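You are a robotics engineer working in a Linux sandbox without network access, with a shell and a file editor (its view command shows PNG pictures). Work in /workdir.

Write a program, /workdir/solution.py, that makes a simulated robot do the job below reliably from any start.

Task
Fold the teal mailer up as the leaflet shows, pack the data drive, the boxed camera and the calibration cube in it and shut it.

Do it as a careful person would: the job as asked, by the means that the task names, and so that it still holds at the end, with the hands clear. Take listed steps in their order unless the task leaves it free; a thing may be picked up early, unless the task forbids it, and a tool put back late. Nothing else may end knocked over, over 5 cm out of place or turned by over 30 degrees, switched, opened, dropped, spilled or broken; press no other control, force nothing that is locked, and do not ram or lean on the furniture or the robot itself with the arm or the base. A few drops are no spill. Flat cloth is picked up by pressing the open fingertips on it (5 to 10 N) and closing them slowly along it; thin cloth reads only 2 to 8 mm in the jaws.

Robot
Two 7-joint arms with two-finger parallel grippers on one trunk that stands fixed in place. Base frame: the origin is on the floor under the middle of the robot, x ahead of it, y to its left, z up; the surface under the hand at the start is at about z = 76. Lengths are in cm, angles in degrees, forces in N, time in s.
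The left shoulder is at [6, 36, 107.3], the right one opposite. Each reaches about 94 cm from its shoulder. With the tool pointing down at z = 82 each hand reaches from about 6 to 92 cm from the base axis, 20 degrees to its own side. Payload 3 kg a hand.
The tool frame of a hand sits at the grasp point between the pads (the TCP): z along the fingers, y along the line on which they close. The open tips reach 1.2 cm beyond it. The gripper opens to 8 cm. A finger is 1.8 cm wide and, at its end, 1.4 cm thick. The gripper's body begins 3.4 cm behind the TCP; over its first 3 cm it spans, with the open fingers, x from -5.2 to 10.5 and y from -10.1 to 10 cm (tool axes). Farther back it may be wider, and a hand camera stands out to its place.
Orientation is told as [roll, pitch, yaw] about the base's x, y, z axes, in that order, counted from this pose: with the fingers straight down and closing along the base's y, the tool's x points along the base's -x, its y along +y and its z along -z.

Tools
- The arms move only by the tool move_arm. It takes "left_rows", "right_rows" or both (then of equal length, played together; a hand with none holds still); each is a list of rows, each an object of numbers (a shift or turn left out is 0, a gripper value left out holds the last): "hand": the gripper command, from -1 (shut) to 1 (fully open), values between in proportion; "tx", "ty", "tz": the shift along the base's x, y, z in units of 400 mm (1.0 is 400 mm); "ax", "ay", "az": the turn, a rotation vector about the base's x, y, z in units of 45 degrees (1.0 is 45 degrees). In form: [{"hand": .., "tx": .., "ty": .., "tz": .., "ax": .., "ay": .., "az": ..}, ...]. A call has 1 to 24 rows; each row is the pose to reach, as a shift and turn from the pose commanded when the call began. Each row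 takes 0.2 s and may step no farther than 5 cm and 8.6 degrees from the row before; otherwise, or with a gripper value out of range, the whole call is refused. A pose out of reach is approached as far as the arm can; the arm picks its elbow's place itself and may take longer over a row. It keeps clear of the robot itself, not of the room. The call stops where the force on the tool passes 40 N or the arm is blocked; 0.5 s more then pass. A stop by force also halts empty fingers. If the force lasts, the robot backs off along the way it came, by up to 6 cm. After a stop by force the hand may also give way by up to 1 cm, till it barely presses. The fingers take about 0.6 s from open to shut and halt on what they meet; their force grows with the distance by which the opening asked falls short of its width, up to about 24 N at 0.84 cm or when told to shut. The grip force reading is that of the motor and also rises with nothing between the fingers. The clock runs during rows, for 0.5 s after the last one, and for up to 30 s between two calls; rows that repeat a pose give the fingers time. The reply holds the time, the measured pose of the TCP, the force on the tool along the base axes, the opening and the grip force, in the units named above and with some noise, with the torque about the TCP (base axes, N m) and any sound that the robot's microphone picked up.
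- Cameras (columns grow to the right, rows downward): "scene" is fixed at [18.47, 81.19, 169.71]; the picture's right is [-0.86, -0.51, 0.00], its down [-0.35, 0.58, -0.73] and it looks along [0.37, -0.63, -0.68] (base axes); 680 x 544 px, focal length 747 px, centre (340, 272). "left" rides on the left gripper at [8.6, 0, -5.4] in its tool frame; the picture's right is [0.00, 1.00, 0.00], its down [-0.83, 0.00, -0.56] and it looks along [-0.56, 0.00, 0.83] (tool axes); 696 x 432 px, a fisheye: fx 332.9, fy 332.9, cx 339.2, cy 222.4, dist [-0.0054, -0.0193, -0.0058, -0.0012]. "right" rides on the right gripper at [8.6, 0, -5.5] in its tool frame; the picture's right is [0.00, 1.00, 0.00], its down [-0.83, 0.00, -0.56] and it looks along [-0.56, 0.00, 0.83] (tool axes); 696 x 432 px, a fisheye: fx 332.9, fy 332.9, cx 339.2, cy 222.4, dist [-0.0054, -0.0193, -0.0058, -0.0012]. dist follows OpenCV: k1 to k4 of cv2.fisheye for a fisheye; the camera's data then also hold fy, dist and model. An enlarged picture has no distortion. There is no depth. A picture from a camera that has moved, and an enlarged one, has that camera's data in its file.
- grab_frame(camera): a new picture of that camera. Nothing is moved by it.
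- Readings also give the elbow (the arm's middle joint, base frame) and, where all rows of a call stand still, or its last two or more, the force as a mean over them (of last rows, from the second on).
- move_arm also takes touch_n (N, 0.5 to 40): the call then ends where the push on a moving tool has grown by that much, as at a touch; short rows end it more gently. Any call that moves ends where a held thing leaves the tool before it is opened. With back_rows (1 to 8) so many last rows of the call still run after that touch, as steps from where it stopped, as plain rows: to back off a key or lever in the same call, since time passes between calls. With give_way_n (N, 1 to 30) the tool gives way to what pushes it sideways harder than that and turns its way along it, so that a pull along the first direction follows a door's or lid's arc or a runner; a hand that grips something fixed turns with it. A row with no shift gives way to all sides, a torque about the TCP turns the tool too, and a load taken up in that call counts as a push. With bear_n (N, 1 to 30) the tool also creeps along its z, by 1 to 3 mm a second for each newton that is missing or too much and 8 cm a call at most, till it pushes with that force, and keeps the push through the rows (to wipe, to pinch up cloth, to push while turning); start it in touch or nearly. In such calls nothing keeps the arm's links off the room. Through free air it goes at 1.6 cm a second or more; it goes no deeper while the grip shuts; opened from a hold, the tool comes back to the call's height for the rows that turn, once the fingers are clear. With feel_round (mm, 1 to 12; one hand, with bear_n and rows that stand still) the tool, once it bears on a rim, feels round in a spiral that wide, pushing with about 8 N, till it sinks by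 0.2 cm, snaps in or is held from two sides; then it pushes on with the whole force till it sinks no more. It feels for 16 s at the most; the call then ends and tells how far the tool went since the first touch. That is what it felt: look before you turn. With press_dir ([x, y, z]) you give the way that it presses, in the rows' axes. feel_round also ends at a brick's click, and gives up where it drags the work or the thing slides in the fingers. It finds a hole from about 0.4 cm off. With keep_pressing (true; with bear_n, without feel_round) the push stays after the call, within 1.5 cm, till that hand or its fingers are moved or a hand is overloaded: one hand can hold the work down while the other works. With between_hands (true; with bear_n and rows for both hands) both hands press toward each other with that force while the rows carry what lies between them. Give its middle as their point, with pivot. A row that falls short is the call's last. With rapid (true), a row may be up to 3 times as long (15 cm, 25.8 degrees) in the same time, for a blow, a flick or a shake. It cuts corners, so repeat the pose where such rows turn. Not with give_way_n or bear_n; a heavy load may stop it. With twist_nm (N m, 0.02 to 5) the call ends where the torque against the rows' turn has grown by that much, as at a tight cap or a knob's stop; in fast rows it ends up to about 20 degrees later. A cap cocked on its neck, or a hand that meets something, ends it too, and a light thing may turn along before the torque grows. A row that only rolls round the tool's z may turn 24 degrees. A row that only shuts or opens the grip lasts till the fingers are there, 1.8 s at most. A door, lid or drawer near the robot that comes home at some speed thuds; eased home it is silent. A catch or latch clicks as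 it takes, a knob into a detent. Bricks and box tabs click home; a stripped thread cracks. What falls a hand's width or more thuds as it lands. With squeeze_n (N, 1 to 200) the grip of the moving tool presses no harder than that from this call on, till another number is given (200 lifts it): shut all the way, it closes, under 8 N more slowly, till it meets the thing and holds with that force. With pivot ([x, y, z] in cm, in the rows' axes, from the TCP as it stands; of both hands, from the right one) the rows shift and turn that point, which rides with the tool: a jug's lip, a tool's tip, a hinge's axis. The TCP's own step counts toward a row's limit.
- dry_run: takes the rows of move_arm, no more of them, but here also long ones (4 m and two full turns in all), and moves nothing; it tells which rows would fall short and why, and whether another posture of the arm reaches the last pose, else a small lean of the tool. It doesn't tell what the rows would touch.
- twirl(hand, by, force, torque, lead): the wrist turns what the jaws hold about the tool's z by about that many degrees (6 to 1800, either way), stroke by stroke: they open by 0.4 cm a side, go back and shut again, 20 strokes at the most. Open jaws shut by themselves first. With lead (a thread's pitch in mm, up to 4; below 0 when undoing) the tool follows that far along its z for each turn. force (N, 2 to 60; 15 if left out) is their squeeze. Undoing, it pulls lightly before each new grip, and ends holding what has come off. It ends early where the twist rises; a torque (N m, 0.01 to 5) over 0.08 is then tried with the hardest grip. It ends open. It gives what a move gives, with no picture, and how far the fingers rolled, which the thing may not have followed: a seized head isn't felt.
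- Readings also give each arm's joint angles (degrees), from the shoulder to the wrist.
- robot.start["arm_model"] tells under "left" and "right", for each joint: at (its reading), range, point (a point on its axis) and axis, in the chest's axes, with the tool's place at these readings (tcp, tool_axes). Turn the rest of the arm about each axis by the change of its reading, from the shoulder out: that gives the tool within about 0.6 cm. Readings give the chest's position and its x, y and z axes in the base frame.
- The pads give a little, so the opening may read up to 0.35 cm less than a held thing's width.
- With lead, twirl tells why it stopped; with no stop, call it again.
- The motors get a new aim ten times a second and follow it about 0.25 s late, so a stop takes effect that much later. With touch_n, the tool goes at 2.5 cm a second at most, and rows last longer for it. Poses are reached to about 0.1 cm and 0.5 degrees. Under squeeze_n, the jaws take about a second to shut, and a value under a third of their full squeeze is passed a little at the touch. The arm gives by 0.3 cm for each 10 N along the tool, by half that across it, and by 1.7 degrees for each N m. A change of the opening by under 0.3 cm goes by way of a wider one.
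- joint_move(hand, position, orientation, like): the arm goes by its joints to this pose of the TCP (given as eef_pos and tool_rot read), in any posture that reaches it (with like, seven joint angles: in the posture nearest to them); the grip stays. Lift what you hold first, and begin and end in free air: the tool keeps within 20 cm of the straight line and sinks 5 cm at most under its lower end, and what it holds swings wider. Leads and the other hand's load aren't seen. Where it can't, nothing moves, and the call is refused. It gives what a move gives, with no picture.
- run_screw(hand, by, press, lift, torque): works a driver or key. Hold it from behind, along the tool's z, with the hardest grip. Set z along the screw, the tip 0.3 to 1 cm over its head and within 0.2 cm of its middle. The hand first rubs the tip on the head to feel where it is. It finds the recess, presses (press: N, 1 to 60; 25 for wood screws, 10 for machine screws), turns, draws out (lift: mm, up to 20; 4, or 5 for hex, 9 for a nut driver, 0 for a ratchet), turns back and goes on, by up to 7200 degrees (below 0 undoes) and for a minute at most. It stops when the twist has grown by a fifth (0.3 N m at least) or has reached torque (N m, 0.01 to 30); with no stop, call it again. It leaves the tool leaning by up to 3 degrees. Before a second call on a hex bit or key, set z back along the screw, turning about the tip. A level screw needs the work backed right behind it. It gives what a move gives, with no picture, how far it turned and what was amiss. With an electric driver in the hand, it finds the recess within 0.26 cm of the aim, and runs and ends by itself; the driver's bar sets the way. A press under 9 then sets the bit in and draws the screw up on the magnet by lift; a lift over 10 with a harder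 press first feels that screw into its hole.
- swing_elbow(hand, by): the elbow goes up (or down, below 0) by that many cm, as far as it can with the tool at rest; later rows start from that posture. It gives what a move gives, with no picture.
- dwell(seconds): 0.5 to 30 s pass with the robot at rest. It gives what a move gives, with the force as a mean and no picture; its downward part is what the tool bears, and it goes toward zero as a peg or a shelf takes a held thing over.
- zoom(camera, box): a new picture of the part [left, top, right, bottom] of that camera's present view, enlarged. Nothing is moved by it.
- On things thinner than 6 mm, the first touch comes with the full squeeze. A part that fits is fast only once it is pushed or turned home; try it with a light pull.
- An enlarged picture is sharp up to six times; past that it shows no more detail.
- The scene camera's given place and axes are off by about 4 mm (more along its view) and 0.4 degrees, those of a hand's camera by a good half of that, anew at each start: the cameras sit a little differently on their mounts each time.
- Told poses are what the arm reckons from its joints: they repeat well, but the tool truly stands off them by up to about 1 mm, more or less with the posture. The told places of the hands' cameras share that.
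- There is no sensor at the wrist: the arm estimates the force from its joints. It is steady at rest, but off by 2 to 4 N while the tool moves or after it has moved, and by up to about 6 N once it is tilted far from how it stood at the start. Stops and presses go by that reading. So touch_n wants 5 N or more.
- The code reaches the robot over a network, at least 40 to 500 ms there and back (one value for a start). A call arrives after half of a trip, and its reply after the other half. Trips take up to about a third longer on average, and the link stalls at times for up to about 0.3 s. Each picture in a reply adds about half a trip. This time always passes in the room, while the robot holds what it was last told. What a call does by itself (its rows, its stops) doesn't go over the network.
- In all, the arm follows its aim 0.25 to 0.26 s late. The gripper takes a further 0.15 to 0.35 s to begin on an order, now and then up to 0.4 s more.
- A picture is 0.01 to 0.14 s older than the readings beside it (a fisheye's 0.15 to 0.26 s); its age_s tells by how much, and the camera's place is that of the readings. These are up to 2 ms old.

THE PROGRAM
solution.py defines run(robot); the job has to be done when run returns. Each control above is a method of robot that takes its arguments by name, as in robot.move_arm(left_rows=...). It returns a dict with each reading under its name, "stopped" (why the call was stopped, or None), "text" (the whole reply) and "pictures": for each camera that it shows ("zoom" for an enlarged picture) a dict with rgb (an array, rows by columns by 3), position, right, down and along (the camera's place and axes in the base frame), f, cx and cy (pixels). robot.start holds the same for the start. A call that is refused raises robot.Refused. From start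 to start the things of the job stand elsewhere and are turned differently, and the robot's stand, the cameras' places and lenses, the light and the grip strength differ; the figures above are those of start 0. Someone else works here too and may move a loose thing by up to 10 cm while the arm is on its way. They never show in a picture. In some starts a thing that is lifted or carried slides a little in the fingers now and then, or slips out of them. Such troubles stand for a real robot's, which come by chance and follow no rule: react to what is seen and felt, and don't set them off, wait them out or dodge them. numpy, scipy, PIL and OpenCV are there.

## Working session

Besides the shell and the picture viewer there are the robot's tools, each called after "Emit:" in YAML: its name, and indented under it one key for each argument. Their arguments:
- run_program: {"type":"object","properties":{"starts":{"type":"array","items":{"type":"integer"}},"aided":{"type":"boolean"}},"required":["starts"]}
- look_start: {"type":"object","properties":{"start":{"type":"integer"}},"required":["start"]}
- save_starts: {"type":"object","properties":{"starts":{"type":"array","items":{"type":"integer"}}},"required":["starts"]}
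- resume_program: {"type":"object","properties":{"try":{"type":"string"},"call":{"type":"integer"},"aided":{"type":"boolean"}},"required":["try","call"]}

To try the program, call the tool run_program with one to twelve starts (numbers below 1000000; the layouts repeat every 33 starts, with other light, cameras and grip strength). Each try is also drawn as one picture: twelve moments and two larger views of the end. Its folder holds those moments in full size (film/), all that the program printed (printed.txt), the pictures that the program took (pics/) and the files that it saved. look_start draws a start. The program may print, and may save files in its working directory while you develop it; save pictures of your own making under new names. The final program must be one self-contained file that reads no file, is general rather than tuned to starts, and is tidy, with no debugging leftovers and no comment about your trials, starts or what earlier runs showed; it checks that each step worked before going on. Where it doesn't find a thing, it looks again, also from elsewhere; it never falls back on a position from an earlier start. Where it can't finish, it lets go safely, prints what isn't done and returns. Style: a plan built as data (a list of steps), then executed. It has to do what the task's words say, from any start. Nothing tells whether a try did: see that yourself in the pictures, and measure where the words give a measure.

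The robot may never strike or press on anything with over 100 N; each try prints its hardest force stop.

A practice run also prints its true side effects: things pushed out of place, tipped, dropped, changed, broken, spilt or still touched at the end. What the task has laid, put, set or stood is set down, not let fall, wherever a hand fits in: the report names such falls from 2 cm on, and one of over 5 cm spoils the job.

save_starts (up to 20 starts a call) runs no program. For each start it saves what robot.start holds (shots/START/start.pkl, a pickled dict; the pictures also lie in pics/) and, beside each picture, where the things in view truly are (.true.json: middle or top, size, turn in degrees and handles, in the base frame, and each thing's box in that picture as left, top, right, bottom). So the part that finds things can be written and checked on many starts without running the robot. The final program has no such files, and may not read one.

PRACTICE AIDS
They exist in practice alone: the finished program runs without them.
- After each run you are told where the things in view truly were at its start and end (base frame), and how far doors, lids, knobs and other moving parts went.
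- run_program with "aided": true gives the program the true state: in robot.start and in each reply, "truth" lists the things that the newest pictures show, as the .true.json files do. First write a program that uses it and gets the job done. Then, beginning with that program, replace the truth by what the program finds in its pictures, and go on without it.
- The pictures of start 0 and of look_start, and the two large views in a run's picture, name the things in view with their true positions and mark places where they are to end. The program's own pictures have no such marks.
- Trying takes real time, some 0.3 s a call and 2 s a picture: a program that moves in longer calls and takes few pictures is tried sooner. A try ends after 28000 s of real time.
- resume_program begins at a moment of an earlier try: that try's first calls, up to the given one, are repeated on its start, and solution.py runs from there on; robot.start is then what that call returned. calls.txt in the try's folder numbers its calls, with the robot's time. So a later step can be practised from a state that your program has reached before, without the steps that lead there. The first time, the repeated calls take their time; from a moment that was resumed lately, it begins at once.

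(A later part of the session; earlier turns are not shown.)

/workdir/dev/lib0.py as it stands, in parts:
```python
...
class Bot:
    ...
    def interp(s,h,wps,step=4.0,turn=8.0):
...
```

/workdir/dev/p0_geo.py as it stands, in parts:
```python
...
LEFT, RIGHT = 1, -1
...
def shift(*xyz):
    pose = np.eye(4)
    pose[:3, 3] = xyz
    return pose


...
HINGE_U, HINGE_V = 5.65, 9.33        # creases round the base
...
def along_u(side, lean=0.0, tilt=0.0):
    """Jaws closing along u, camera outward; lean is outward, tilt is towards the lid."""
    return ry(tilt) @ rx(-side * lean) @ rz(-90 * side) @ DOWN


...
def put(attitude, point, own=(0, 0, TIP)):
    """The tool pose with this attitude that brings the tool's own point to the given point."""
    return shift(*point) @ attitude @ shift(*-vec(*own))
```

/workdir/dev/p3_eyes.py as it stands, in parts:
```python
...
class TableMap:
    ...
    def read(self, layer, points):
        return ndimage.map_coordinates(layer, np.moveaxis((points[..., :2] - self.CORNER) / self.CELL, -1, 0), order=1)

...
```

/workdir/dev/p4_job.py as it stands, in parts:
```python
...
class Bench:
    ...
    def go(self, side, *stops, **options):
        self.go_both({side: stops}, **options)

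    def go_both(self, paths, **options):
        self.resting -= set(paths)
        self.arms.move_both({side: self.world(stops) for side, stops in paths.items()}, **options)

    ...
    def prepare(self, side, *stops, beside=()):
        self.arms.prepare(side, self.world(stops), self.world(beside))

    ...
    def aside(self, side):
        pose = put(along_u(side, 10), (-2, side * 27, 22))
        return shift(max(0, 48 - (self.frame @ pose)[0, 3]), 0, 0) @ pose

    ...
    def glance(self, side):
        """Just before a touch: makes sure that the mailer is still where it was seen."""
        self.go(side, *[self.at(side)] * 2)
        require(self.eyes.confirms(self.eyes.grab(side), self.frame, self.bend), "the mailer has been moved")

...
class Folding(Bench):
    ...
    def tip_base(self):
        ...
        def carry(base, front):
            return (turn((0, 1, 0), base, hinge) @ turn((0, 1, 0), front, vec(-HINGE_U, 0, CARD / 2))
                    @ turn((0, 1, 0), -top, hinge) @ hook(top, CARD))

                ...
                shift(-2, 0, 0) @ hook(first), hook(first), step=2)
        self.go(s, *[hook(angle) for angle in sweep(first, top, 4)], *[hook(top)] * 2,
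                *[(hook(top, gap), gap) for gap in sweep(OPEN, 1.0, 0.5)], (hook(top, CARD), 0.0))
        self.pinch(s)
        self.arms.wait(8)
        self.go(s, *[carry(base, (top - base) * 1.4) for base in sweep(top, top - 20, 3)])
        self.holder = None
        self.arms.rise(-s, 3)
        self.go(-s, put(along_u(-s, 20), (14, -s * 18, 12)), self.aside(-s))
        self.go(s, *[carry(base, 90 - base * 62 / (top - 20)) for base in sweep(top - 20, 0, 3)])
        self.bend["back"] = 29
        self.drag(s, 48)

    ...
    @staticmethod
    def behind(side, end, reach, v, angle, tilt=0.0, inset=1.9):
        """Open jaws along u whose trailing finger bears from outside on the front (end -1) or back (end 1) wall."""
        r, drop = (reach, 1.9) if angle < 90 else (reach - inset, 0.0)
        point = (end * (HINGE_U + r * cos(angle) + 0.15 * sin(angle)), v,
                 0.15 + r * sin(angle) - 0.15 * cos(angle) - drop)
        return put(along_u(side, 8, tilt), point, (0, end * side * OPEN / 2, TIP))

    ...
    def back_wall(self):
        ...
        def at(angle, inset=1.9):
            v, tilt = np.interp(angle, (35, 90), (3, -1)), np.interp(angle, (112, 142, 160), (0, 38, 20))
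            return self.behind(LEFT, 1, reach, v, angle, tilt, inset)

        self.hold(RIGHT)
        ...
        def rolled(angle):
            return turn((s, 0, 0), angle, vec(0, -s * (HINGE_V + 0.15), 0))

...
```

```bash
cd /workdir/dev; sed -n 320,414p p4_job.py; cat p5_plan.py; cat p0_geo.py
```

```text
        first = min(self.bend[name], 50) - (16 if end > 0 else 28)
        way = [self.aside(s), (shift(0, s * 3, 7) @ at(first), OPEN if end > 0 else 0.0)]
        stroke = [shift(0, s * 3, 0) @ at(first)] + [at(angle) for angle in (first, *sweep(first, 160, 6))]
        self.prepare(s, *way, *stroke[::3])
        self.go(s, *way)
        self.go(s, *stroke, step=3)
        self.arms.wait(5)
        self.go(s, *[at(angle) for angle in sweep(160, 110, 10)], shift(-max(end, 0), 0, 7) @ at(110),
                put(along_v(s), (-4, s * 16, 14)), self.aside(s))
        self.bend[name] = 90

    def right_back_wall(self):
        """Brings the back wall upright again; folding its ears has leant it outward."""
        def at(angle):
            return self.behind(LEFT, 1, 21.85, 1.0, angle + 0.74 * self.bend["lid"])

        self.hold(RIGHT)
        first, farthest = self.bend["back"] - 9, 98 + 4 * self.attempt
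        stops = [shift(0, 0, 8) @ at(first), at(first)]
        stops += [at(angle) for angle in (*sweep(first, farthest, 4), *sweep(farthest, 80, 4))]
        stops += [shift(0, 0, 7) @ at(80)]
        self.prepare(LEFT, *stops)
        self.go(LEFT, *stops)
        self.bend["back"] = 88

    def side_wall(self, s):
        """Rolls the box to get under a side wall, folds that up and over the ears, and pushes its tabs home."""
        if self.holder:
            self.unhold()
            self.look()
        grip = put(along_u(-s, 10, -1.5), (-HINGE_U - 0.1, -s * 6.4, 3.3))
        gap, roll, attitude = 5.2, 20, along_v(s, 0, -5)

        def rolled(angle):
            return turn((s, 0, 0), angle, vec(0, -s * (HINGE_V + 0.15), 0))

        def up(angle, tip=0.0):
            lean = np.interp(angle + tip, (20, 50, 80), (25, 20, 0))
            lag = np.interp(angle + tip, (20, 60, 76), (1.0, 1.1, 1.9))
            edge = (0, s * (HINGE_V + 12 * cos(angle) + 0.15 * sin(angle)), 0.15 + 12 * sin(angle))
            return put(along_v(s, lean, -5), apply(rolled(tip), edge), (0, -s * (gap / 2 + FINGER), TIP - lag))

        def over(angle):
            r = np.interp(angle, (0, 70, 90), (4.3, 5.2, 6.0))
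            point = (0, s * (HINGE_V - r * sin(angle) + 0.15 * cos(angle)), 5.95 + r * cos(angle) + 0.15 * sin(angle))
            return put(attitude, point, (0, -s * (gap / 2 + FINGER), TIP))

        def down(angle):
            r = np.interp(angle, (0, 45, 65, 90), (3.95, 4.3, 4.6, 3.2))
            v = 8.66 - r * cos(angle) - 0.15 * sin(angle)
            opening = 9.48 + 0.3 * cos(angle) - v
            point = (0, s * v, 5.95 - r * sin(angle) + 0.15 * cos(angle))
            return put(attitude, point, (0, -s * opening / 2, TIP)), opening

        def astride(angle, lean=40, opening=OPEN):
            point = (0, s * (HINGE_V + 4.3 * cos(angle) + 0.15 * sin(angle)), 0.15 + 4.3 * sin(angle))
            return put(along_v(s, lean, -5), point, (0, s * opening / 2, TIP)), opening

        wait = put(along_v(s, 20), (0, s * 28, 14))
        self.clicks_before.setdefault(s, self.arms.clicks)
        self.prepare(-s, self.aside(-s), shift(0, 0, 9) @ grip, grip, rolled(roll) @ grip)
        self.go_both({-s: [self.aside(-s), (shift(0, 0, 9) @ grip, 4.0)], s: [self.aside(s)]})
        self.glance(-s)
        self.go(-s, grip)
        self.pinch(-s)
        self.prepare(s, wait, up(0, roll), up(55), up(90), over(45), over(90), down(90))
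        self.go(s, (wait, gap))
        if self.doubled(s):
            self.go(s, (shift(0, 0, 6) @ down(90)[0], 2.5), down(90)[0])
        elif self.bend["outer", s] > 35 and self.attempt:
            first = self.bend["outer", s] - 10
            self.go(s, (astride(first)[0] @ shift(0, 0, -7), OPEN), *map(astride, (first, *sweep(first, 90, 4))))
            self.go(s, *[astride(90, 40, opening) for opening in sweep(OPEN, 4.8, 0.5)],
                    *[astride(90, lean, 4.8) for lean in sweep(40, 0, 5)], *map(down, sweep(20, 90, 4)))
        else:
            self.go(-s, *[rolled(angle) @ grip for angle in sweep(0, roll, 4)])
            self.go(s, shift(0, s * 2, -0.5) @ up(0, roll), shift(0, s * 0.5, 0) @ up(0, roll), step=2)
            parts = sweep(0, 1, 0.06)
            self.go_both({s: [up(55 * k, roll * (1 - k)) for k in parts],
                          -s: [rolled(roll * (1 - k)) @ grip for k in parts]})
            self.go(s, *[up(angle) for angle in sweep(55, 90, 5)])
            self.go(s, *[over(angle) for angle in sweep(0, 90, 6)])
            self.go(s, *[down(angle) for angle in sweep(0, 90, 4)])
        self.latch(s)
        self.arms.jaws(-s, 4)
        self.arms.rise(-s, 8)
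        self.go_both({side: [self.aside(side)] for side in NAME})
        self.bend = bent_to(self.bend, ("outer", s), 90)
        self.bend.update({"front": 88, "back": 86, ("front ear", s): 90, ("back ear", s): 90})

    def latch(self, side):
        """Squeezes the double wall and strokes it downward till its tabs click into the base."""
        pinched = self.at(side)
        for _ in range(3):
            self.go(side, pinched)


# ---------------------------------------------------------------- the plan

Step = namedtuple("Step", "text act creases done")
TRIES = 4


def make_plan(job):
    def bent(name, least, most=180):
        return lambda: least <= job.bend[name] <= most

    def do(action, *arguments):
        return lambda: action(*arguments)

    walls = ["front", "back"]
    plan = [
        Step("find the blank", job.survey, None, lambda: job.map is not None),
        Step("break the creases of the front and back walls", job.tip_base, walls, bent("front", 20)),
        Step("stand the front wall up", job.front_wall, ["front"], bent("front", 80)),
        Step("stand the back wall up", job.back_wall, ["back"], bent("back", 78)),
    ]
    plan += [Step("fold the %s %s ear in" % (NAME[s], wall), do(job.ear, s, wall), [wall, (wall + " ear", s)],
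                  bent((wall + " ear", s), 75)) for s in (RIGHT, LEFT) for wall in ("back", "front")]
    plan += [Step("bring the back wall upright", job.right_back_wall, ["back"], bent("back", 84))]
    plan += [Step("fold the %s side wall over and lock it" % NAME[s], do(job.side_wall, s), [("outer", s)],
                  lambda s=s: job.clicked(s) and job.doubled(s)) for s in (LEFT, RIGHT)]
    plan += [Step("set the box handy for packing", job.fetch, [], job.handy)]
    plan += [Step("pack the " + item.name, do(job.pack, item), [], do(job.packed, item)) for item in (DRIVE, CAMERA, CUBE)]
    plan += [Step("fold the %s wing in" % NAME[s], do(job.wing, s), [("wing", s)], bent(("wing", s), 75))
             for s in (LEFT, RIGHT)]
    plan += [Step("bend the tuck", job.tuck, ["tuck"], bent("tuck", 28)),
             Step("shut the lid with the tuck inside", job.shut, ["lid", "tuck"], job.is_shut)]
    return plan


def carry_out(job, step, refused):
    """Does a step, and does it again from a new look till its check holds."""
    for job.attempt in range(TRIES):
        if step.done():
            return True
        try:
            if job.place is not None and job.bend["front"] > 20 and job.astray():
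                job.fetch()
            else:
                step.act()
        except (Trouble, refused) as trouble:
            print("%s: %s" % (step.text, trouble))
            job.let_go()
        if step.creases is not None:
            job.look(*step.creases)
    return step.done()


def run(robot):
    job = Job(robot)
    plan = make_plan(job)
    for number, step in enumerate(plan):
        try:
            if carry_out(job, step, robot.Refused):
                continue
        except (Trouble, robot.Refused) as trouble:
            print("%s: %s" % (step.text, trouble))
        job.let_go()
        print("Not done: " + "; ".join(left.text for left in plan[number:]))
        return
    print("The mailer is folded, packed and shut.")
import math
import re
from collections import namedtuple

import cv2
import numpy as np
from scipy import ndimage, optimize
from scipy.spatial.transform import Rotation

LEFT, RIGHT = 1, -1
NAME = {LEFT: "left", RIGHT: "right"}
TABLE = 76.0


class Trouble(Exception):
    """A step has not done what it should."""


def require(condition, complaint):
    if not condition:
        raise Trouble(complaint)


# ---------------------------------------------------------------- geometry

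def vec(*x):
    return np.array(x, float)


def sin(deg):
    return math.sin(math.radians(deg))


def cos(deg):
    return math.cos(math.radians(deg))


def shift(*xyz):
    pose = np.eye(4)
    pose[:3, 3] = xyz
    return pose


def turn(axis, deg, about=(0, 0, 0)):
    pose = np.eye(4)
    pose[:3, :3] = Rotation.from_rotvec(np.multiply(axis, deg), degrees=True).as_matrix()
    pose[:3, 3] = about - pose[:3, :3] @ about
    return pose


def rx(deg):
    return turn((1, 0, 0), deg)


def ry(deg):
    return turn((0, 1, 0), deg)


def rz(deg):
    return turn((0, 0, 1), deg)


def apply(pose, points):
    return np.asarray(points, float) @ pose[:3, :3].T + pose[:3, 3]


def inv(pose):
    return np.linalg.inv(pose)


def rotvec(a, b):
    """The turn that takes pose a to pose b, in degrees about the base's axes."""
    return Rotation.from_matrix(b[:3, :3] @ a[:3, :3].T).as_rotvec(degrees=True)


def heading(pose):
    return math.degrees(math.atan2(pose[1, 0], pose[0, 0]))


def wrap(deg, period=360):
    return (deg + period / 2) % period - period / 2


def sweep(first, last, step):
    """Values from first (left out) to last, no farther apart than step."""
    return np.linspace(first, last, max(1, math.ceil(abs(last - first) / step)) + 1)[1:]


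# ---------------------------------------------------------------- the mailer
# Mailer axes: origin on the table under the middle of the base, u towards the
# lid, v to the left, w up.  Outlines are those of the flat blank, in cm.

CARD = 0.3
HINGE_U, HINGE_V = 5.65, 9.33        # creases round the base
WALL = 5.78                          # height of a wall above its crease
EAR_V, WING_V = 8.99, 8.16           # creases of the ears and the wings
LID_U, TUCK_U = 11.46, 22.4          # creases of the lid and the tuck
TOP_V, INNER_V, END_V = 15.13, 15.8, 21.4


def mirrored(half):
    return half + [(u, -v) for u, v in reversed(half)]


def make_panels():
    """name -> (parent, a point on the crease, the crease's axis, outline)"""
    notch = [(-11.43 + 1.05 * cos(a), 1.05 * sin(a)) for a in (15, 50, 90)]
    panels = {
        "base": (None, (0, 0), (0, 0, 0), mirrored([(-HINGE_U, HINGE_V), (HINGE_U, HINGE_V)])),
        "front": ("base", (-HINGE_U, 0), (0, 1, 0), mirrored(notch + [(-11.43, EAR_V), (-HINGE_U, EAR_V)])),
        "back": ("base", (HINGE_U, 0), (0, -1, 0), mirrored([(HINGE_U, EAR_V), (LID_U, EAR_V)])),
        "lid": ("back", (LID_U, 0), (0, -1, 0), mirrored([(LID_U, WING_V), (TUCK_U, WING_V)])),
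        "tuck": ("lid", (TUCK_U, 0), (0, -1, 0),
                 mirrored([(TUCK_U, 7.7), (25.5, 7.7), (26.5, 7.43), (27.23, 6.7), (27.5, 5.7)])),
    }
    ear = [(11.2, EAR_V), (11.05, 11.7), (9.6, 14.2), (6.3, 14.2), (5.95, 13.8), (5.95, EAR_V)]
    wing = [(21.6, WING_V), (20.0, 13.07), (16.4, 13.07), (14.2, 11.8), (12.7, 10.2), (11.8, 8.6), (11.8, WING_V)]
    for s in (LEFT, RIGHT):
        for name, parent, v, outline in (
                ("front ear", "front", EAR_V, [(-u, v) for u, v in ear]),
                ("back ear", "back", EAR_V, ear),
                ("wing", "lid", WING_V, wing),
                ("outer", "base", HINGE_V, [(-5.77, HINGE_V), (-5.77, TOP_V), (5.77, TOP_V), (5.77, HINGE_V)]),
                ("top", ("outer", s), TOP_V, [(-5.4, TOP_V), (-5.4, INNER_V), (5.4, INNER_V), (5.4, TOP_V)]),
                ("inner", ("top", s), INNER_V, [(-5.4, INNER_V), (-5.07, END_V), (5.07, END_V), (5.4, INNER_V)])):
            panels[name, s] = (parent, (0, s * v), (s, 0, 0), [(a, s * b) for a, b in outline])
    return panels


PANELS = make_panels()


def unfold(angles):
    """For each panel, the pose that carries it from the flat blank to its place at these crease angles."""
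    poses = {}
    for name, (parent, point, axis, _) in PANELS.items():
        own = turn(axis, angles.get(name, 0.0), vec(*point, CARD / 2))
        poses[name] = own if parent is None else poses[parent] @ own
    return poses


# ---------------------------------------------------------------- the hands

DOWN = np.diag([-1.0, 1.0, -1.0, 1.0])
TIP = 1.2            # from the grasp point to the fingertips
FINGER = 1.4         # a finger's thickness
HALF_PAD = 0.88      # half of a finger's width
OPEN = 8.0
LENS = (8.6, 0, -5.4)


def along_u(side, lean=0.0, tilt=0.0):
    """Jaws closing along u, camera outward; lean is outward, tilt is towards the lid."""
    return ry(tilt) @ rx(-side * lean) @ rz(-90 * side) @ DOWN


def along_v(side, lean=0.0, tilt=0.0, yaw=0.0):
    """Jaws closing along v, camera towards the robot unless turned by yaw."""
    return ry(tilt) @ rx(-side * lean) @ rz(yaw) @ DOWN


def put(attitude, point, own=(0, 0, TIP)):
    """The tool pose with this attitude that brings the tool's own point to the given point."""
    return shift(*point) @ attitude @ shift(*-vec(*own))
```

```bash
cd /workdir/dev; cat p3_eyes.py
```

```text
CREASES = [name for name in PANELS if name != "base"]
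ANYWHERE = (57, 14, 0), (9, 11, 17)        # the middle and the steps to each side of a search of the whole table
TRAY_FLOOR = TABLE + 0.38
CELL = 0.25
ON_TABLE = (0.15, 0, 0, 0, 0, 0), (0, 0.15, 0, 0, 0, 0), (0, 0, 0, 0, 0, 2)      # ways for an item to move
IN_JAWS = (0.15, 0, 0, 0, 0, 0), (0, 0, 0.15, 0, 0, 0), (0, 0, 0, 0, 2, 0)


def cells(counts, cell, height):
    """The middles of so many cells, round about the origin."""
    middles = (np.indices(counts).transpose(1, 2, 0) - (np.array(counts) - 1) / 2) * cell
    return np.dstack([middles, np.full(counts, height)])


def drawn(drawing):
    """Shades from a drawing with one letter to a cell, darkest to lightest."""
    return np.transpose([[".:-=+*#".index(letter) for letter in row] for row in drawing.split()][::-1])


class Print:
    """What is printed on a top face, in shades on a grid of cells."""

    def __init__(self, shades, cell, height):
        self.cell, self.height, self.points = cell, height, cells(shades.shape, cell, height)
        waves = [[unit(np.cos(np.pi * k * (np.arange(n) + 0.5) / n)) for k in range(1 + int(n * cell / 2.5))]
                 for n in shades.shape]
        self.sheens = np.float32([np.outer(a, b) for a in waves[0] for b in waves[1]])
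        shades = shades - np.tensordot(np.tensordot(self.sheens, shades), self.sheens, 1)
        self.shades = np.float32(shades / np.linalg.norm(shades))

    def likeness(self, patch):
        """The correlation with each window of a patch of cells, smooth changes of brightness left aside."""
        def fit(layer, pattern):
            return cv2.matchTemplate(layer, pattern, cv2.TM_CCORR)

        patch = np.float32(patch - patch.mean())
        rest = fit(patch ** 2 + 2e-4, np.ones_like(self.shades)) - sum(fit(patch, sheen) ** 2 for sheen in self.sheens)
        return fit(patch, self.shades) / np.sqrt(np.maximum(rest, 1e-2))

    def align(self, view, pose, freedoms, counts=None):
        """Moves the thing in the given ways till the print agrees best with the picture; tells how well it does."""
        layer, count = view.whiteness(apply(pose, (0, 0, self.height)), self.cell), len(freedoms)

        def moved(x):
            change = x @ np.array(freedoms)
            return pose @ shift(*change[:3]) @ turn(change[3:], 1, vec(0, 0, self.height))

        def unlike(x):
            return 0.001 * x @ x - self.likeness(view.read(layer, apply(moved(x), self.points))).item()

        start = min(grid([0] * count, [1.5] * count, counts or [0] * count), key=unlike)
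        best = optimize.minimize(unlike, start, method="Nelder-Mead", options=dict(
            initial_simplex=start + np.eye(count + 1, count), xatol=0.03, fatol=1e-3))
        return 0.001 * best.x @ best.x - best.fun, moved(best.x)


# depth, behind: where the fingertips grip an item, from the middle of its top; route: its underside's way in the box,
# on which the camera nudges the drive aside; leeway: how far to shift that way if it is blocked;
# like: the correlation that its print has with a picture of it at the least.
Item = namedtuple("Item", "name size depth behind route leeway like drawing")
DRIVE = Item("data drive", (8.0, 4.5, 1.8), 1.3, 0.6, ((0.5, -2.9, 1.35),), (0.4, 0.3, 0), 0.92, """
    ............................
    ............................
    ............................
    ...::::::::::::::::::::::...
    ..-**********************-..
    ..=######################=..
    ..=#********************#=..
    ..=#********************#=..
    ..=######################=..
    ..-**********************-..
    ...::::::::::::::::::::::...
    ............................
    ............................
    ............................""")
CAMERA = Item("boxed camera", (10.0, 3.6, 2.6), 1.4, 0.8,
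              ((0, 2.4, 1.3), (0, -0.9, 1.3), (0, 3.4, 1.3), (0.4, 3.4, 0.6)), (0.4, 0, 0), 0.755, """
    ......................................
    ......................................
    .-**=+..........--.:-+:.......:::.....
    .=********=***+###*#+#*:....:-:::-....
    .=#+=##-#*#*#**++*#**#*.....-.....-...
    .-=..++*=-*:**===***=++:...::.....:...
    ...........................:.......:..
    ...........................::.....:...
    ..-:...:-....:.::.::::......-.....-...
    .--+====--.--=======-=......:--:--:...
    .:---=--::.--=-::----=:.......:::.....
    .....:................................
    ......................................""")
CUBE = Item("calibration cube", (2.8, 2.8, 2.8), 1.1, 0.0, ((-1, -0.5, 1.45),), (0, 0.6, 0), 0.75, """
    ###########
    #=:------=#
    #::=====::#
    #:=#####=:#
    #:.:###-.:#
    #:..###+-:#
    #:..####=:#
    #:..#+:..:#
    #:..=-...:#
    #=:::::::=#
    ###########""")


def lying(x, y, yaw, z=TABLE):
    return shift(x, y, z) @ rz(yaw)


def carried_by(name):
    """The panel and all panels that hang on it."""
    return [name] + [panel for child in CREASES if PANELS[child][0] == name for panel in carried_by(child)]


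def bent_to(bend, name, angle):
    """These creases with one of them changed; a side wall is upright only when it is doubled over."""
    bend = {**bend, name: angle}
    if name[0] == "outer":
        bend["top", name[1]] = np.interp(angle, (30, 45, 80), (0, 42, 86))
        bend["inner", name[1]] = np.interp(angle, (30, 45, 80), (0, 45, 94))
    return bend


def softened(misses, scale):
    """Misses, with those far beyond the scale counting for little."""
    return np.sign(misses) * scale * np.sqrt(np.log1p((misses / scale) ** 2))


def spread(points, places):
    """The points, in base axes, at each of the places (x, y, yaw) on the table."""
    turned = (points[:, 0] + 1j * points[:, 1]) * np.exp(1j * np.radians(places[:, 2:]))
    return np.stack([turned.real + places[:, :1], turned.imag + places[:, 1:2],
                     np.broadcast_to(points[:, 2] + TABLE, turned.shape)], -1)


def grid(middle, steps, counts):
    axes = [m + step * np.arange(-count, count + 1) for m, step, count in zip(middle, steps, counts)]
    return np.stack(np.meshgrid(*axes, indexing="ij"), -1).reshape(-1, len(axes))


class Eyes:
    """Finds things by fitting their models to the pictures."""

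    def __init__(self, robot, arms):
        self.robot, self.arms = robot, arms
        self.mounts = {side: np.zeros(6) for side in NAME}

    @staticmethod
    def mounted(view, mount):
        return view.told @ shift(*mount[:3]) @ turn(mount[3:], 1)

    def grab(self, side=None):
        """A new view from a hand's camera, or from the fixed one."""
        camera = NAME.get(side, "scene")
        view = View(self.robot.grab_frame(camera=camera)["pictures"][camera], self.arms.balls(), side)
        if side:
            view.pose = self.mounted(view, self.mounts[side])
        return view

    @staticmethod
    def outlines(views, parts, names, reach):
        return [Outline(view, parts, names, view.signal, view.teal, reach) for view in views]

    def support(self, views, frame, bend, names=PANELS):
        """The share of the model's outline that lies on edges in the pictures."""
        found = np.concatenate([o.support() for o in self.outlines(views, mailer_parts(frame, bend), names, 3)])
        return found.sum() / (len(found) + 10)

    @staticmethod
    def search(views, bend, middle, counts):
        """The place, round about the given one, at which the mailer covers the most teal."""
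        points = np.vstack([apply(pose, solid.inside) for pose, solid in mailer_parts(np.eye(4), bend).values()])
        for steps in ((3, 3, 10), (1, 1, 3), (0.4, 0.4, 1)):
            places, counts = grid(middle, steps, counts), (3, 3, 4)
            spots = spread(points, places)
            middle = places[sum(view.read(view.mailer, spots).sum(1) for view in views).argmax()]
        return lying(*middle)

    def fit(self, views, frame, bend, creases, names=PANELS, reaches=(8, 4, 2.5)):
        """Refines the mailer's place and these creases till the outline of the named panels lies on the edges."""
        def state(x):
            return frame @ lying(*x[:3], 0), {**bend, **{name: bend[name] + d for name, d in zip(creases, x[3:])}}

        def misses(x):
            parts = mailer_parts(*state(x))
            return np.concatenate([o.misses(parts, o.view.pose) for o in outlines] + [x[:3], x[3:] / 6])

        x = np.zeros(3 + len(creases))
        for reach in reaches:
            outlines = self.outlines(views, mailer_parts(*state(x)), names, reach)
            x = optimize.least_squares(misses, x, loss="cauchy", f_scale=reach / 4, max_nfev=8).x
        return state(x)

    def merit(self, views, frame, bend, names):
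        """How well the mailer in this state covers the teal, and the named panels lie on edges."""
        parts = mailer_parts(frame, bend)
        cover = sum(cv2.sumElems(view.mailer * view.silhouette(parts))[0] for view in views)
        return cover / 25 + sum((o.found * np.exp(-(o.offset / 2.5) ** 2) - 0.4).sum()
                                for o in self.outlines(views, parts, names, 4))

    def scan(self, views, frame, bend, name):
        """Sets one crease to about the expected angle, unless another agrees clearly better with the pictures."""
        def best(angles):
            return max((self.merit(views, frame, bent_to(bend, name, angle), carried_by(name))
                        - min(12, 0.1 * (angle - bend[name]) ** 2), angle) for angle in angles)

        near = np.arange(-3, 3.1)
        return bent_to(bend, name, max(best(bend[name] + near), best(best(np.arange(-16, 125, 4.0))[1] + near))[1])

    def settle(self, views, frame, bend, creases):
        """The mailer's state, from a fair guess of its place; the listed creases may be at any angle."""
        moved = {panel for name in creases for panel in carried_by(name)}
        frame, _ = self.fit(views, frame, bend, [], [name for name in PANELS if name not in moved], (14, 8, 4))
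        loose = list(dict.fromkeys([*creases, "back", "front"]))
        for name in loose:
            bend = self.scan(views, frame, bend, name)
        loose += [name for name in ("lid", ("outer", LEFT), ("outer", RIGHT)) if name not in loose]
        return self.fit(views, frame, bend, loose, reaches=(6, 4, 3, 2.5))

    def measure(self, views, frame, bend, creases):
        """The mailer's place and creases, or None if no state of it agrees with the pictures."""
        states = [self.settle(views, frame, bend, creases)]
        for guess in range(4):
            if self.support(views, *states[-1]) > 0.7:
                break
            start = states[-1] if guess % 2 else (frame, bend)
            if guess != 1:
                start = self.search(views, start[1], (*frame[:2, 3], heading(frame)), (6, 6, 5)), start[1]
            states.append(self.settle(views, *start, creases))
        best = max(states, key=lambda state: self.merit(views, *state, PANELS))
        return best if self.support(views, *best) > 0.5 else None

    @staticmethod
    def confirms(view, frame, bend):
        """Whether the mailer covers clearly less teal at no place round about than where it is believed to be."""
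        def cover(place):
            return cv2.sumElems(view.mailer * view.silhouette(mailer_parts(place, bend)))[0]

        near = max(cover(frame @ shift(*way, 0)) for way in grid((0, 0), (0.5, 0.5), (1, 1)))
        far = max(cover(frame @ shift(*way, 0)) for way in grid((0, 0), (1.6, 1.6), (1, 1)) if way.any())
        return near > max(far, 0)

    def find(self, view, item, near, reach):
        """The pose of the middle of the item's underside, if it is seen within reach of this point."""
        layer, face = view.whiteness(vec(*near, TABLE), CELL), Print(drawn(item.drawing), CELL, item.size[2])
        area, matches = cells(tuple(np.add(face.shades.shape, 2 * round(reach / CELL))), CELL, face.height), []
        for yaw in range(0, 360, 5):
            pose = lying(*near, yaw, TRAY_FLOOR)
            likeness = face.likeness(view.patch(layer, apply(pose, area)))
            best = np.unravel_index(likeness.argmax(), likeness.shape)
            matches.append((likeness[best], pose @ shift(*(np.multiply(best, CELL) - reach), 0)))
        poses = []
        for _, pose in sorted(matches, key=lambda match: -match[0])[:4]:
            if view.read(view.wood, apply(pose, grid((0, 0, 0), np.add(item.size, 2) / 2, (1, 1, 0)))).mean() > 0.6:
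                pose[2, 3] = TABLE
            poses.append(face.align(view, pose, ON_TABLE))
        self.score, pose = max(poses, key=lambda match: match[0])
        return pose if self.score > item.like else None

    def gripped(self, view, item, pose):
        """Whether the item is between the jaws in about this pose."""
        self.score, seen = Print(drawn(item.drawing), CELL, item.size[2]).align(view, pose, ON_TABLE, (3, 3, 0))
        self.off = (seen - pose)[:3, 3]
        return self.score > 0.5 and np.linalg.norm((seen - pose)[:3, 3]) < 1

    @staticmethod
    def learn(view, item, pose):
        """The item's print as this view shows it."""
        points = cells([round((length - 1) / 0.15) for length in item.size[:2]], 0.15, item.size[2])
        layer = view.whiteness(apply(pose, (0, 0, item.size[2])), 0.15)
        return Print(view.read(layer, apply(pose, points)), 0.15, item.size[2])

    def held(self, view, face, pose):
        """The pose of a thing with this print that may have slid in the jaws."""
        self.score, pose = face.align(view, pose, IN_JAWS, (6, 5, 3))
        return pose if self.score > 0.75 else None

    def calibrate(self, views, frame):
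        """Finds how the hands' cameras really sit, from views of the flat blank; tells where that lies."""
        def poses(x):
            return [self.mounted(view, x[3:9] if view.side == LEFT else x[9:]) for view in views]

        def misses(x):
            parts = mailer_parts(frame @ lying(*x[:3], 0), {})
            off = np.concatenate([o.misses(parts, pose) for o, pose in zip(outlines, poses(x))])
            return np.r_[softened(off, reach / 4), x[3:] * np.tile((5, 5, 5, 12, 12, 12), 2)]

        x = np.zeros(15)
        for reach in (10, 5, 3, 2.5):
            for view, pose in zip(views, poses(x)):
                view.pose = pose
            outlines = self.outlines(views, mailer_parts(frame @ lying(*x[:3], 0), {}), PANELS, reach)
            x = optimize.least_squares(misses, x, max_nfev=10).x
        self.mounts = {LEFT: x[3:9], RIGHT: x[9:]}
        return frame @ lying(*x[:3], 0)


class TableMap:
    """Where the table is and where it is bare, the mailer's own place counting as bare."""

    CELL, CORNER, SHAPE = 0.5, vec(15, -70), (210, 290)

    def __init__(self, views, frame):
        cells = np.dstack([np.indices(self.SHAPE).transpose(1, 2, 0) * self.CELL + self.CORNER,
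                           np.full(self.SHAPE, TABLE)])
        wood = np.any([view.read(view.wood, cells) > 0.5 for view in views], 0)
        blank = np.zeros(self.SHAPE, np.uint8)
        for _, _, _, outline in PANELS.values():
            corners = (apply(frame, [(*corner, 0) for corner in outline])[:, :2] - self.CORNER) / self.CELL
            cv2.fillPoly(blank, [corners[:, ::-1].round().astype(np.int32)], 1)
        blank = ndimage.binary_dilation(blank)
        labels, _ = ndimage.label(ndimage.binary_opening(ndimage.binary_closing(wood | blank), iterations=2))
        bare = labels == np.bincount(labels[blank & (labels > 0)]).argmax()
        table = np.zeros(self.SHAPE, np.uint8)
        top = ndimage.binary_opening(bare & wood & ~ndimage.binary_dilation(blank), iterations=2)
        cv2.fillPoly(table, [cv2.convexHull(np.argwhere(top)[:, ::-1].astype(np.int32))], 1)
        self.inward = ndimage.distance_transform_edt(table) * self.CELL
        self.room = ndimage.distance_transform_edt(bare | (self.inward < 1.6)) * self.CELL

    def read(self, layer, points):
        return ndimage.map_coordinates(layer, np.moveaxis((points[..., :2] - self.CORNER) / self.CELL, -1, 0), order=1)

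    def best_place(self, frame, needs):
        """The handiest place that meets these needs and that the mailer can be slid to."""
        now = vec(*frame[:2, 3], heading(frame))
        places = np.vstack([now, grid((53, 16, 0), (1, 1, 4), (14, 18, 5))])
        points, needed = needs.room * (1, 1, 0), needs.room[:, 2]
        cost = (((places - (53, 9, 0)) / (5, 8, 6)) ** 2).sum(1)
        cost += 40 * np.maximum(0, 0.8 - self.read(self.inward, spread(needs.feet, places)).min(1)) ** 2
        cost += 10 * np.maximum(0, needed - self.read(self.room, spread(points, places))).max(1) ** 2
        for side, point, distance in needs.reach:
            out = spread(np.array([point]), places)[:, 0, :2] - (SHOULDER[0], side * SHOULDER[1])
            cost += 4 * np.maximum(0, np.linalg.norm(out, axis=1) - distance) ** 2
        on_way = np.minimum(np.minimum(needed, 1.3), self.read(self.room, spread(points, now[None])))
        pinch, lack = vec(-HINGE_U, 0, 0)[None], 0
        for k in np.arange(1, 8) / 8:
            between = now + k * (places - now)
            between[:, :2] += (k * spread(pinch, places) + (1 - k) * spread(pinch, now[None])
                               - spread(pinch, between))[:, 0, :2]
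            lack = np.maximum(lack, (on_way - self.read(self.room, spread(points, between))).max(1))
        cost += 15 * lack ** 2
        cost[0] -= 1
        return lying(*places[cost.argmin()])


# What a place has to offer: points (u, v, radius) with bare table round them, points that must be on the table,
# and points with the farthest that they may be from a shoulder.
Needs = namedtuple("Needs", "room feet reach")
SHOULDER = 6, 36
WING_ROOM = [(6.4, s * 13.0, 7.0) for s in NAME]
LID_ROOM = [(u, s * v, room) for u, v, room in ((25.5, 3, 4.0), (25, 6, 2.0)) for s in NAME]
FLAT_ROOM = [(u, v, 1.8) for name in PANELS if name not in carried_by("lid")
             for u, v, _ in (*SLABS[name].corners[::2], *SLABS[name].points[::10])]
BLANK = Needs(np.array(FLAT_ROOM + LID_ROOM + WING_ROOM), np.array([(u, v, 0) for u in (-5.8, 5.8) for v in (-20, 20)]),
              [(LEFT, (22.2, 3, 0), 78.0)])
BOX = Needs(np.array([(u, v, 7.0) for u in (-3, 0, 5.7) for v in (-9.5, 9.5)] + WING_ROOM),
            np.array([(u, v, 0) for u in (-5.0, 5.8) for v in (-9.5, 9.5)]), [(RIGHT, (0, 3.4, 0), 79.0)])
```

```bash
cd /workdir/dev; cat p1_arm.py
```

```text
class Linkage:
    """The joints of one arm, to foresee the postures that a path takes it through."""

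    SEEDS = [(*upper, wrist) for wrist in (-130, -20, 80) for upper in (
        (45, 25, -25, 120, 35, 40), (20, 20, 0, 120, 0, 45), (-5, 30, 30, 120, -20, 45),
        (-25, 45, 55, 120, -45, 45), (-40, 70, 75, 115, -70, 60))]

    def __init__(self, model, chest):
        self.chest = vec(*chest)
        self.axes = np.array([a / np.linalg.norm(a) for a in np.array(model["axis"])])
        self.points, self.at = np.array(model["point"]), np.array(model["at"])
        self.low, self.high = np.array(model["range"]).T
        self.tool = shift(*model["tcp"])
        self.tool[:3, :3] = np.transpose(model["tool_axes"])
        self.shoulder = self.chest + self.points[0]
        self.span = sum(np.linalg.norm(self.points[b] - self.points[a]) for a, b in ((0, 3), (3, 4)))
        self.wrist = apply(inv(self.tool), self.points[4])

    def spare(self, pose):
        """How much farther the arm could stretch with the tool in this pose."""
        x, y, z = (self.shoulder - pose[:3, 3]) @ pose[:3, :3]
        return self.span - math.hypot(math.hypot(x, y) - math.hypot(*self.wrist[:2]), z - self.wrist[2])

    def forward(self, joints):
        """The tool's pose, a point on each joint and each joint's axis."""
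        pose, points, axes = shift(*self.chest), [], []
        for axis, point, angle in zip(self.axes, self.points, np.radians(joints - self.at)):
            points.append(pose[:3, :3] @ point + pose[:3, 3])
            axes.append(pose[:3, :3] @ axis)
            pose[:3, :3] = pose[:3, :3] @ cv2.Rodrigues(axis * angle)[0]
            pose[:3, 3] = points[-1] - pose[:3, :3] @ point
        return pose @ self.tool, np.array(points), np.array(axes)

    def follow(self, joints, goal, rounds=2):
        """The joints after the least motion that takes the tool to a goal near by."""
        for _ in range(rounds):
            pose, points, axes = self.forward(joints)
            rates = np.vstack([np.cross(axes, pose[:3, 3] - points).T / 100, axes.T])
            miss = np.r_[(goal - pose)[:3, 3] / 100, cv2.Rodrigues(goal[:3, :3] @ pose[:3, :3].T)[0].ravel()]
            change = np.degrees(rates.T @ np.linalg.solve(rates @ rates.T + 1e-4 * np.eye(6), miss))
            joints = np.clip(joints + change * min(1, 20 / (abs(change).max() + 1e-9)), self.low, self.high)
        return joints

    def balls(self, joints):
        """Centres and radii of balls that fill the arm from the elbow on."""
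        pose, points, _ = self.forward(joints)
        chain = [points[3], points[4], apply(pose, (0, 0, -22)), apply(pose, (0, 0, -13))]
        centres = np.vstack([np.linspace(a, b, n, endpoint=False) for a, b, n in zip(chain, chain[1:], (8, 2, 2))]
                            + [apply(pose, [(0, 0, -13), (0, -8, -7), (0, 0, -7), (0, 8, -7), (9, 0, -6)])])
        return centres, np.r_[[7.0] * 8, 6.0, 6.0, 5.5, 5.0, 4.5, 2.5, 2.5, 2.5, 2.0]

    def strain(self, joints, goal, other):
        """How near a posture is to each of the arm's limits: 0 is easy, 1 is at the limit."""
        pose, points, _ = self.forward(joints)
        centres, radii = self.balls(joints)
        apart = np.linalg.norm(centres[:, None] - other[0], axis=2) - radii[:, None] - other[1]
        return np.maximum(0, vec(
            np.linalg.norm((goal - pose)[:3, 3]) * 4,
            1 - min((joints - self.low).min(), (self.high - joints).min()) / 20,
            1 - joints[5] / 25,
            1 - apart[:13].min() / 12,
            1 - (np.hypot(*points[3][:2]) - 20) / 15,
            1 - (centres[:12, 2] - radii[:12] - TABLE).min() / 6))

    def best_start(self, path, other, now):
        """The posture at the path's first pose from which the arm follows the path most easily."""
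        trials = []
        for seed in [now] + self.SEEDS:
            start = self.follow(vec(*seed), path[0], 16)
            if any(abs(start - known).max() < 8 for _, known in trials):
                continue
            joints, worst = start, 0
            for pose in path:
                joints = self.follow(joints, pose)
                worst = np.maximum(worst, self.strain(joints, pose, other))
                if worst.max() > 3:
                    break
            trials.append(((worst ** 2).sum() + 0.001 * abs(start - now).max(), start))
        return min(trials, key=lambda trial: trial[0])


class Arms:
    """Both arms: turns poses into rows and keeps track of what was last commanded."""

    def __init__(self, robot):
        self.robot = robot
        self.reading, self.clicks = robot.start, 0
        self.aim = {side: self.pose(side) for side in NAME}
        self.gap = {side: min(OPEN, self.width(side)) for side in NAME}
        self.links = {side: Linkage(robot.start["arm_model"][name], robot.start["chest position"])
                      for side, name in NAME.items()}

    def pose(self, side):
        roll, pitch, yaw = self.reading[NAME[side] + "_tool_rot"]
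        return shift(*self.reading[NAME[side] + "_eef_pos"]) @ rz(yaw) @ ry(pitch) @ rx(roll) @ DOWN

    def force(self, side):
        return vec(*self.reading[NAME[side] + "_contact_force"])

    def joints(self, side):
        return vec(*self.reading[NAME[side] + "_joint angles"])

    def width(self, side):
        return self.reading[NAME[side] + "_grip_width"]

    def note(self, reply):
        self.reading = reply
        self.clicks += sum(line.count("click") for line in reply["text"].splitlines() if line.startswith("heard"))
        return reply

    @staticmethod
    def track(pose, gap, stops, step, swing):
        """Rows (pose, opening) through the stops; a stop is a pose or a pair of pose and opening."""
        rows = []
        for stop in stops:
            goal, goal_gap = stop if isinstance(stop, tuple) else (stop, gap)
            move, spin = goal[:3, 3] - pose[:3, 3], rotvec(pose, goal)
            count = max(1, math.ceil(max(np.linalg.norm(move) / step, np.linalg.norm(spin) / swing) - 1e-6))
            for k in np.arange(1, count + 1) / count:
                rows.append((shift(*(k * move)) @ turn(spin, k, pose[:3, 3]) @ pose, goal_gap))
            pose, gap = goal, goal_gap
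        return rows

    def play(self, paths, step=4.0, swing=8.0, patience=10, **options):
        """Moves the hands through their stops; tells whether they got to the end unstopped."""
        tracks = {side: self.track(self.aim[side], self.gap[side], stops, step, swing) for side, stops in paths.items()}
        length = max(map(len, tracks.values()))
        for rows in tracks.values():
            rows += rows[-1:] * (length - len(rows))
        for first in range(0, length, 24):
            call = {}
            for side, rows in tracks.items():
                start, call[NAME[side] + "_rows"] = self.aim[side], []
                for pose, gap in rows[first:first + 24]:
                    values = (*(pose[:3, 3] - start[:3, 3]) / 40, *rotvec(start, pose) / 45, gap / 4 - 1)
                    call[NAME[side] + "_rows"].append(
                        dict(zip(("tx", "ty", "tz", "ax", "ay", "az", "hand"), map(float, values))))
                    self.aim[side], self.gap[side] = pose, gap
            reply = self.note(self.robot.move_arm(**call, **options))
            short = any(np.linalg.norm((self.pose(side) - self.aim[side])[:3, 3])
                        > 0.8 + 0.04 * np.linalg.norm(self.force(side)) for side in paths)
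            if reply["stopped"] or short or "bear_n" in options:
                for side in paths:
                    self.aim[side] = self.pose(side)
                done = self.rows_done(reply)
                if done is not None and first + done < length and patience:
                    rest = {side: rows[first + done:] for side, rows in tracks.items()}
                    return self.play(rest, step, swing, patience - 1, **options)
                if reply["stopped"] or "bear_n" not in options:
                    return False
        return True

    def rows_done(self, reply):
        """If a call has ended early for a harmless reason: after how many of its rows the path goes on."""
        sprung = re.search(r"row (\d+) \((\w+) hand\): the held thing left", reply["stopped"] or "")
        if sprung and self.gap[LEFT if sprung[2] == "left" else RIGHT] > 0:
            return int(sprung[1]) - 1       # card that was only being pushed has snapped off the fingers
        short = re.findall(r"row (\d+): [^;]*; short by ([\d.]+) cm", reply["text"])
        if short and not reply["stopped"] and float(short[-1][1]) < 4:
            return int(short[-1][0])        # the arm could only come near to a pose on the way
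        return None

    def move(self, side, *stops, **options):
        self.move_both({side: stops}, **options)

    def move_both(self, paths, **options):
        if not self.play(paths, **options):
            reasons = [line for line in self.reading["text"].splitlines() if "reach" in line]
            raise Trouble(self.reading["stopped"] or " ".join(reasons) or "an arm did not get where it was sent")

    def touch(self, side, goal, force=6.0, step=0.3):
        """Goes towards the goal till the hand meets something; tells whether it did."""
        self.play({side: [goal]}, step=step, touch_n=force)
        return bool(self.reading["stopped"])

    def bear(self, side, force, **options):
        """Presses down and keeps doing so."""
        self.play({side: [self.aim[side]] * 3}, bear_n=force, keep_pressing=True, press_dir=[0, 0, -1], **options)

    def jaws(self, side, gap, **options):
        self.move(side, (self.aim[side], gap), **options)
        return self.width(side)

    def prepare(self, side, stops, beside=()):
        """Takes, in free air, the posture that suits the stops to come and leaves the other hand room for its own."""
        start, link, now = self.aim[side], self.links[-side], self.joints(-side)
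        path = [start] + [pose for pose, _ in self.track(start, 0, stops, 6, 12)]
        centres, radii = zip(link.balls(now), *[link.balls(link.follow(now, pose, 16)) for pose in beside])
        _, joints = self.links[side].best_start(path, (np.vstack(centres), np.hstack(radii)), self.joints(side))
        angles = Rotation.from_matrix((start @ inv(DOWN))[:3, :3]).as_euler("xyz", degrees=True)
        if abs(joints - self.joints(side)).max() > 10:
            self.note(self.robot.joint_move(hand=NAME[side], position=start[:3, 3].tolist(),
                                            orientation=angles.tolist(), like=joints.tolist()))
            self.aim[side] = self.pose(side)
            require(not self.reading["stopped"], self.reading["stopped"])

    def wait(self, seconds):
        self.note(self.robot.dwell(seconds=seconds))

    def rise(self, side, height):
        """Takes the hand straight up from wherever it has come to rest."""
        self.aim[side] = self.pose(side)
        self.play({side: [shift(0, 0, 2) @ self.aim[side]]}, step=1)
        self.aim[side] = self.pose(side)
        self.move(side, shift(0, 0, height - 2) @ self.aim[side])

    def balls(self):
        """Centres and radii of balls that cover both arms with their fingers."""
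        centres, radii = [], []
        for side, link in self.links.items():
            half = self.width(side) / 2
            fingers = [(0, way * (half + y), z) for way in (-1, 1) for y, z in ((0.7, 0.4), (1.1, -1.2), (2, -2.8))]
            arm = link.balls(self.joints(side))
            centres += [arm[0], apply(self.pose(side), fingers + [(0, y, -6) for y in (-4, 4)])]
            radii += [arm[1], [1.4] * 6 + [2.6] * 2]
        return np.vstack(centres), np.concatenate(radii)
```

```bash
cd /workdir/dev; cp p4_job.py p4_job.bak066; cp p3_eyes.py p3_eyes.bak066; python - <<'E'
import re
s=open('p4_job.py').read()
def rep(a,b,n=1):
    global s
    assert s.count(a)==n,(a,s.count(a))
    s=s.replace(a,b)
# 1
rep('''    def behind(side, end, reach, v, angle, tilt=0.0, inset=1.9):
        """Open jaws along u whose trailing finger bears from outside on the front (end -1) or back (end 1) wall."""
        r, drop = (reach, 1.9) if angle < 90 else (reach - inset, 0.0)
''','''    def behind(side, end, reach, v, angle, tilt=0.0, inset=1.9, drop=1.9):
        """Open jaws along u whose trailing finger bears from outside on the front (end -1) or back (end 1) wall."""
        r, drop = (reach, drop) if angle < 90 else (reach - inset, 0.0)
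''')
rep('''            return self.behind(LEFT, 1, reach, v, angle, tilt, inset)
''','''            drop = np.interp(angle, (29, 60, 90), (2.7, 1.5, 1.9))      # keeps the lid in tension, and so straight
            return self.behind(LEFT, 1, reach, v, angle, tilt, inset, drop)
''')
# 2
rep('''        self.go(-s, put(along_u(-s, 20), (14, -s * 18, 12)), self.aside(-s))
        self.go(s, *[carry(base, 90''','''        self.go(-s, put(along_u(-s, 20), (14, -s * 18, 12)), self.aside(-s))
        self.frame = self.frame @ shift(-1.5, 0, 0)         # draws the tuck's end out from under what stands behind it
        self.go(s, carry(top - 20, 28), step=0.5)
        self.go(s, *[carry(base, 90''')
# 3
rep('''        self.prepare(-s, self.aside(-s), shift(0, 0, 9) @ grip, grip, rolled(roll) @ grip)
        self.go_both({-s: [self.aside(-s), (shift(0, 0, 9) @ grip, 4.0)], s: [self.aside(s)]})
        self.glance(-s)
        self.go(-s, grip)
''','''        self.prepare(-s, self.aside(-s), over_grip, leaning, grip, rolled(roll) @ grip)
        self.go_both({-s: [self.aside(-s), (over_grip, 4.0)], s: [self.aside(s)]})
        self.glance(-s)
        self.go(-s, leaning, grip)
''')
rep('''        grip = put(along_u(-s, 10, -1.5), (-HINGE_U - 0.1, -s * 6.4, 3.3))
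        gap, roll''','''        grip = put(along_u(-s, 10, -1.5), (-HINGE_U - 0.1, -s * 6.4, 3.3))
        leaning = put(along_u(-s, 10, -self.overhang()), (-HINGE_U - 0.1, -s * 6.4, 3.6))
        over_grip = shift(-0.5, 0, 9) @ leaning
        gap, roll''')
open('p4_job.py','w').write(s)
E
sed -n 296,322p p4_job.py; ls /workdir | tail -30; ls /workdir/tries | tail -12
```

```text
        stroke += [at(142, inset) for inset in sweep(1.9, reach - 4.4, 1.2)]
        stroke += [at(angle, reach - 4.4) for angle in sweep(142, 156, 2)]
        back = stroke[-21:][::-1] + [at(angle) for angle in sweep(142, 78, 4)]
        self.prepare(LEFT, *way, *stroke[::3])
        self.go(LEFT, *way)
        self.go(LEFT, *stroke, step=3)
        self.arms.wait(8)
        self.go(LEFT, *back, shift(0, 0, 7) @ at(78))
        self.bend.update({"back": 88, ("back ear", LEFT): -14, ("back ear", RIGHT): -14})

    def ear(self, s, wall):
        """Swings a wall's ear far inward, so that it springs back to square."""
        end, name = 1 if wall == "back" else -1, (wall + " ear", s)
        self.hold(-s)
        hinge = apply(unfold({wall: min(90, self.bend[wall] + 3)})[wall],
                      (end * (HINGE_U + (3.3 if end > 0 else 1)), s * EAR_V, CARD / 2)) * (1, 1, 0)

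        def at(angle):
            out, normal = vec(-end * sin(angle), s * cos(angle), 0), vec(end * cos(angle), s * sin(angle), 0)
            if end > 0:
                attitude = rz(s * min(angle, 90)) @ along_u(s, np.interp(angle, (0, 90, 150), (18, 20, 22)))
                point = hinge + np.interp(angle, (90, 125), (3.0, 4.3)) * out + 0.15 * normal + (0, 0, 3.0)
                return put(attitude, point, (-HALF_PAD, s * OPEN / 2, TIP))
            point = hinge + np.interp(angle, (0, 80, 100, 130), (3.6, 4.6, 3.4, 4.3)) * out + 0.15 * normal
            corner = np.interp(angle, (80, 100), (-HALF_PAD, HALF_PAD))
            return put(along_v(s, 18), point + (0, 0, 1.6), (corner, -s * FINGER, TIP))

__pycache__
dev
pics
runs
shots
solution.py
start0ls: cannot access '/workdir/tries': No such file or directory
```

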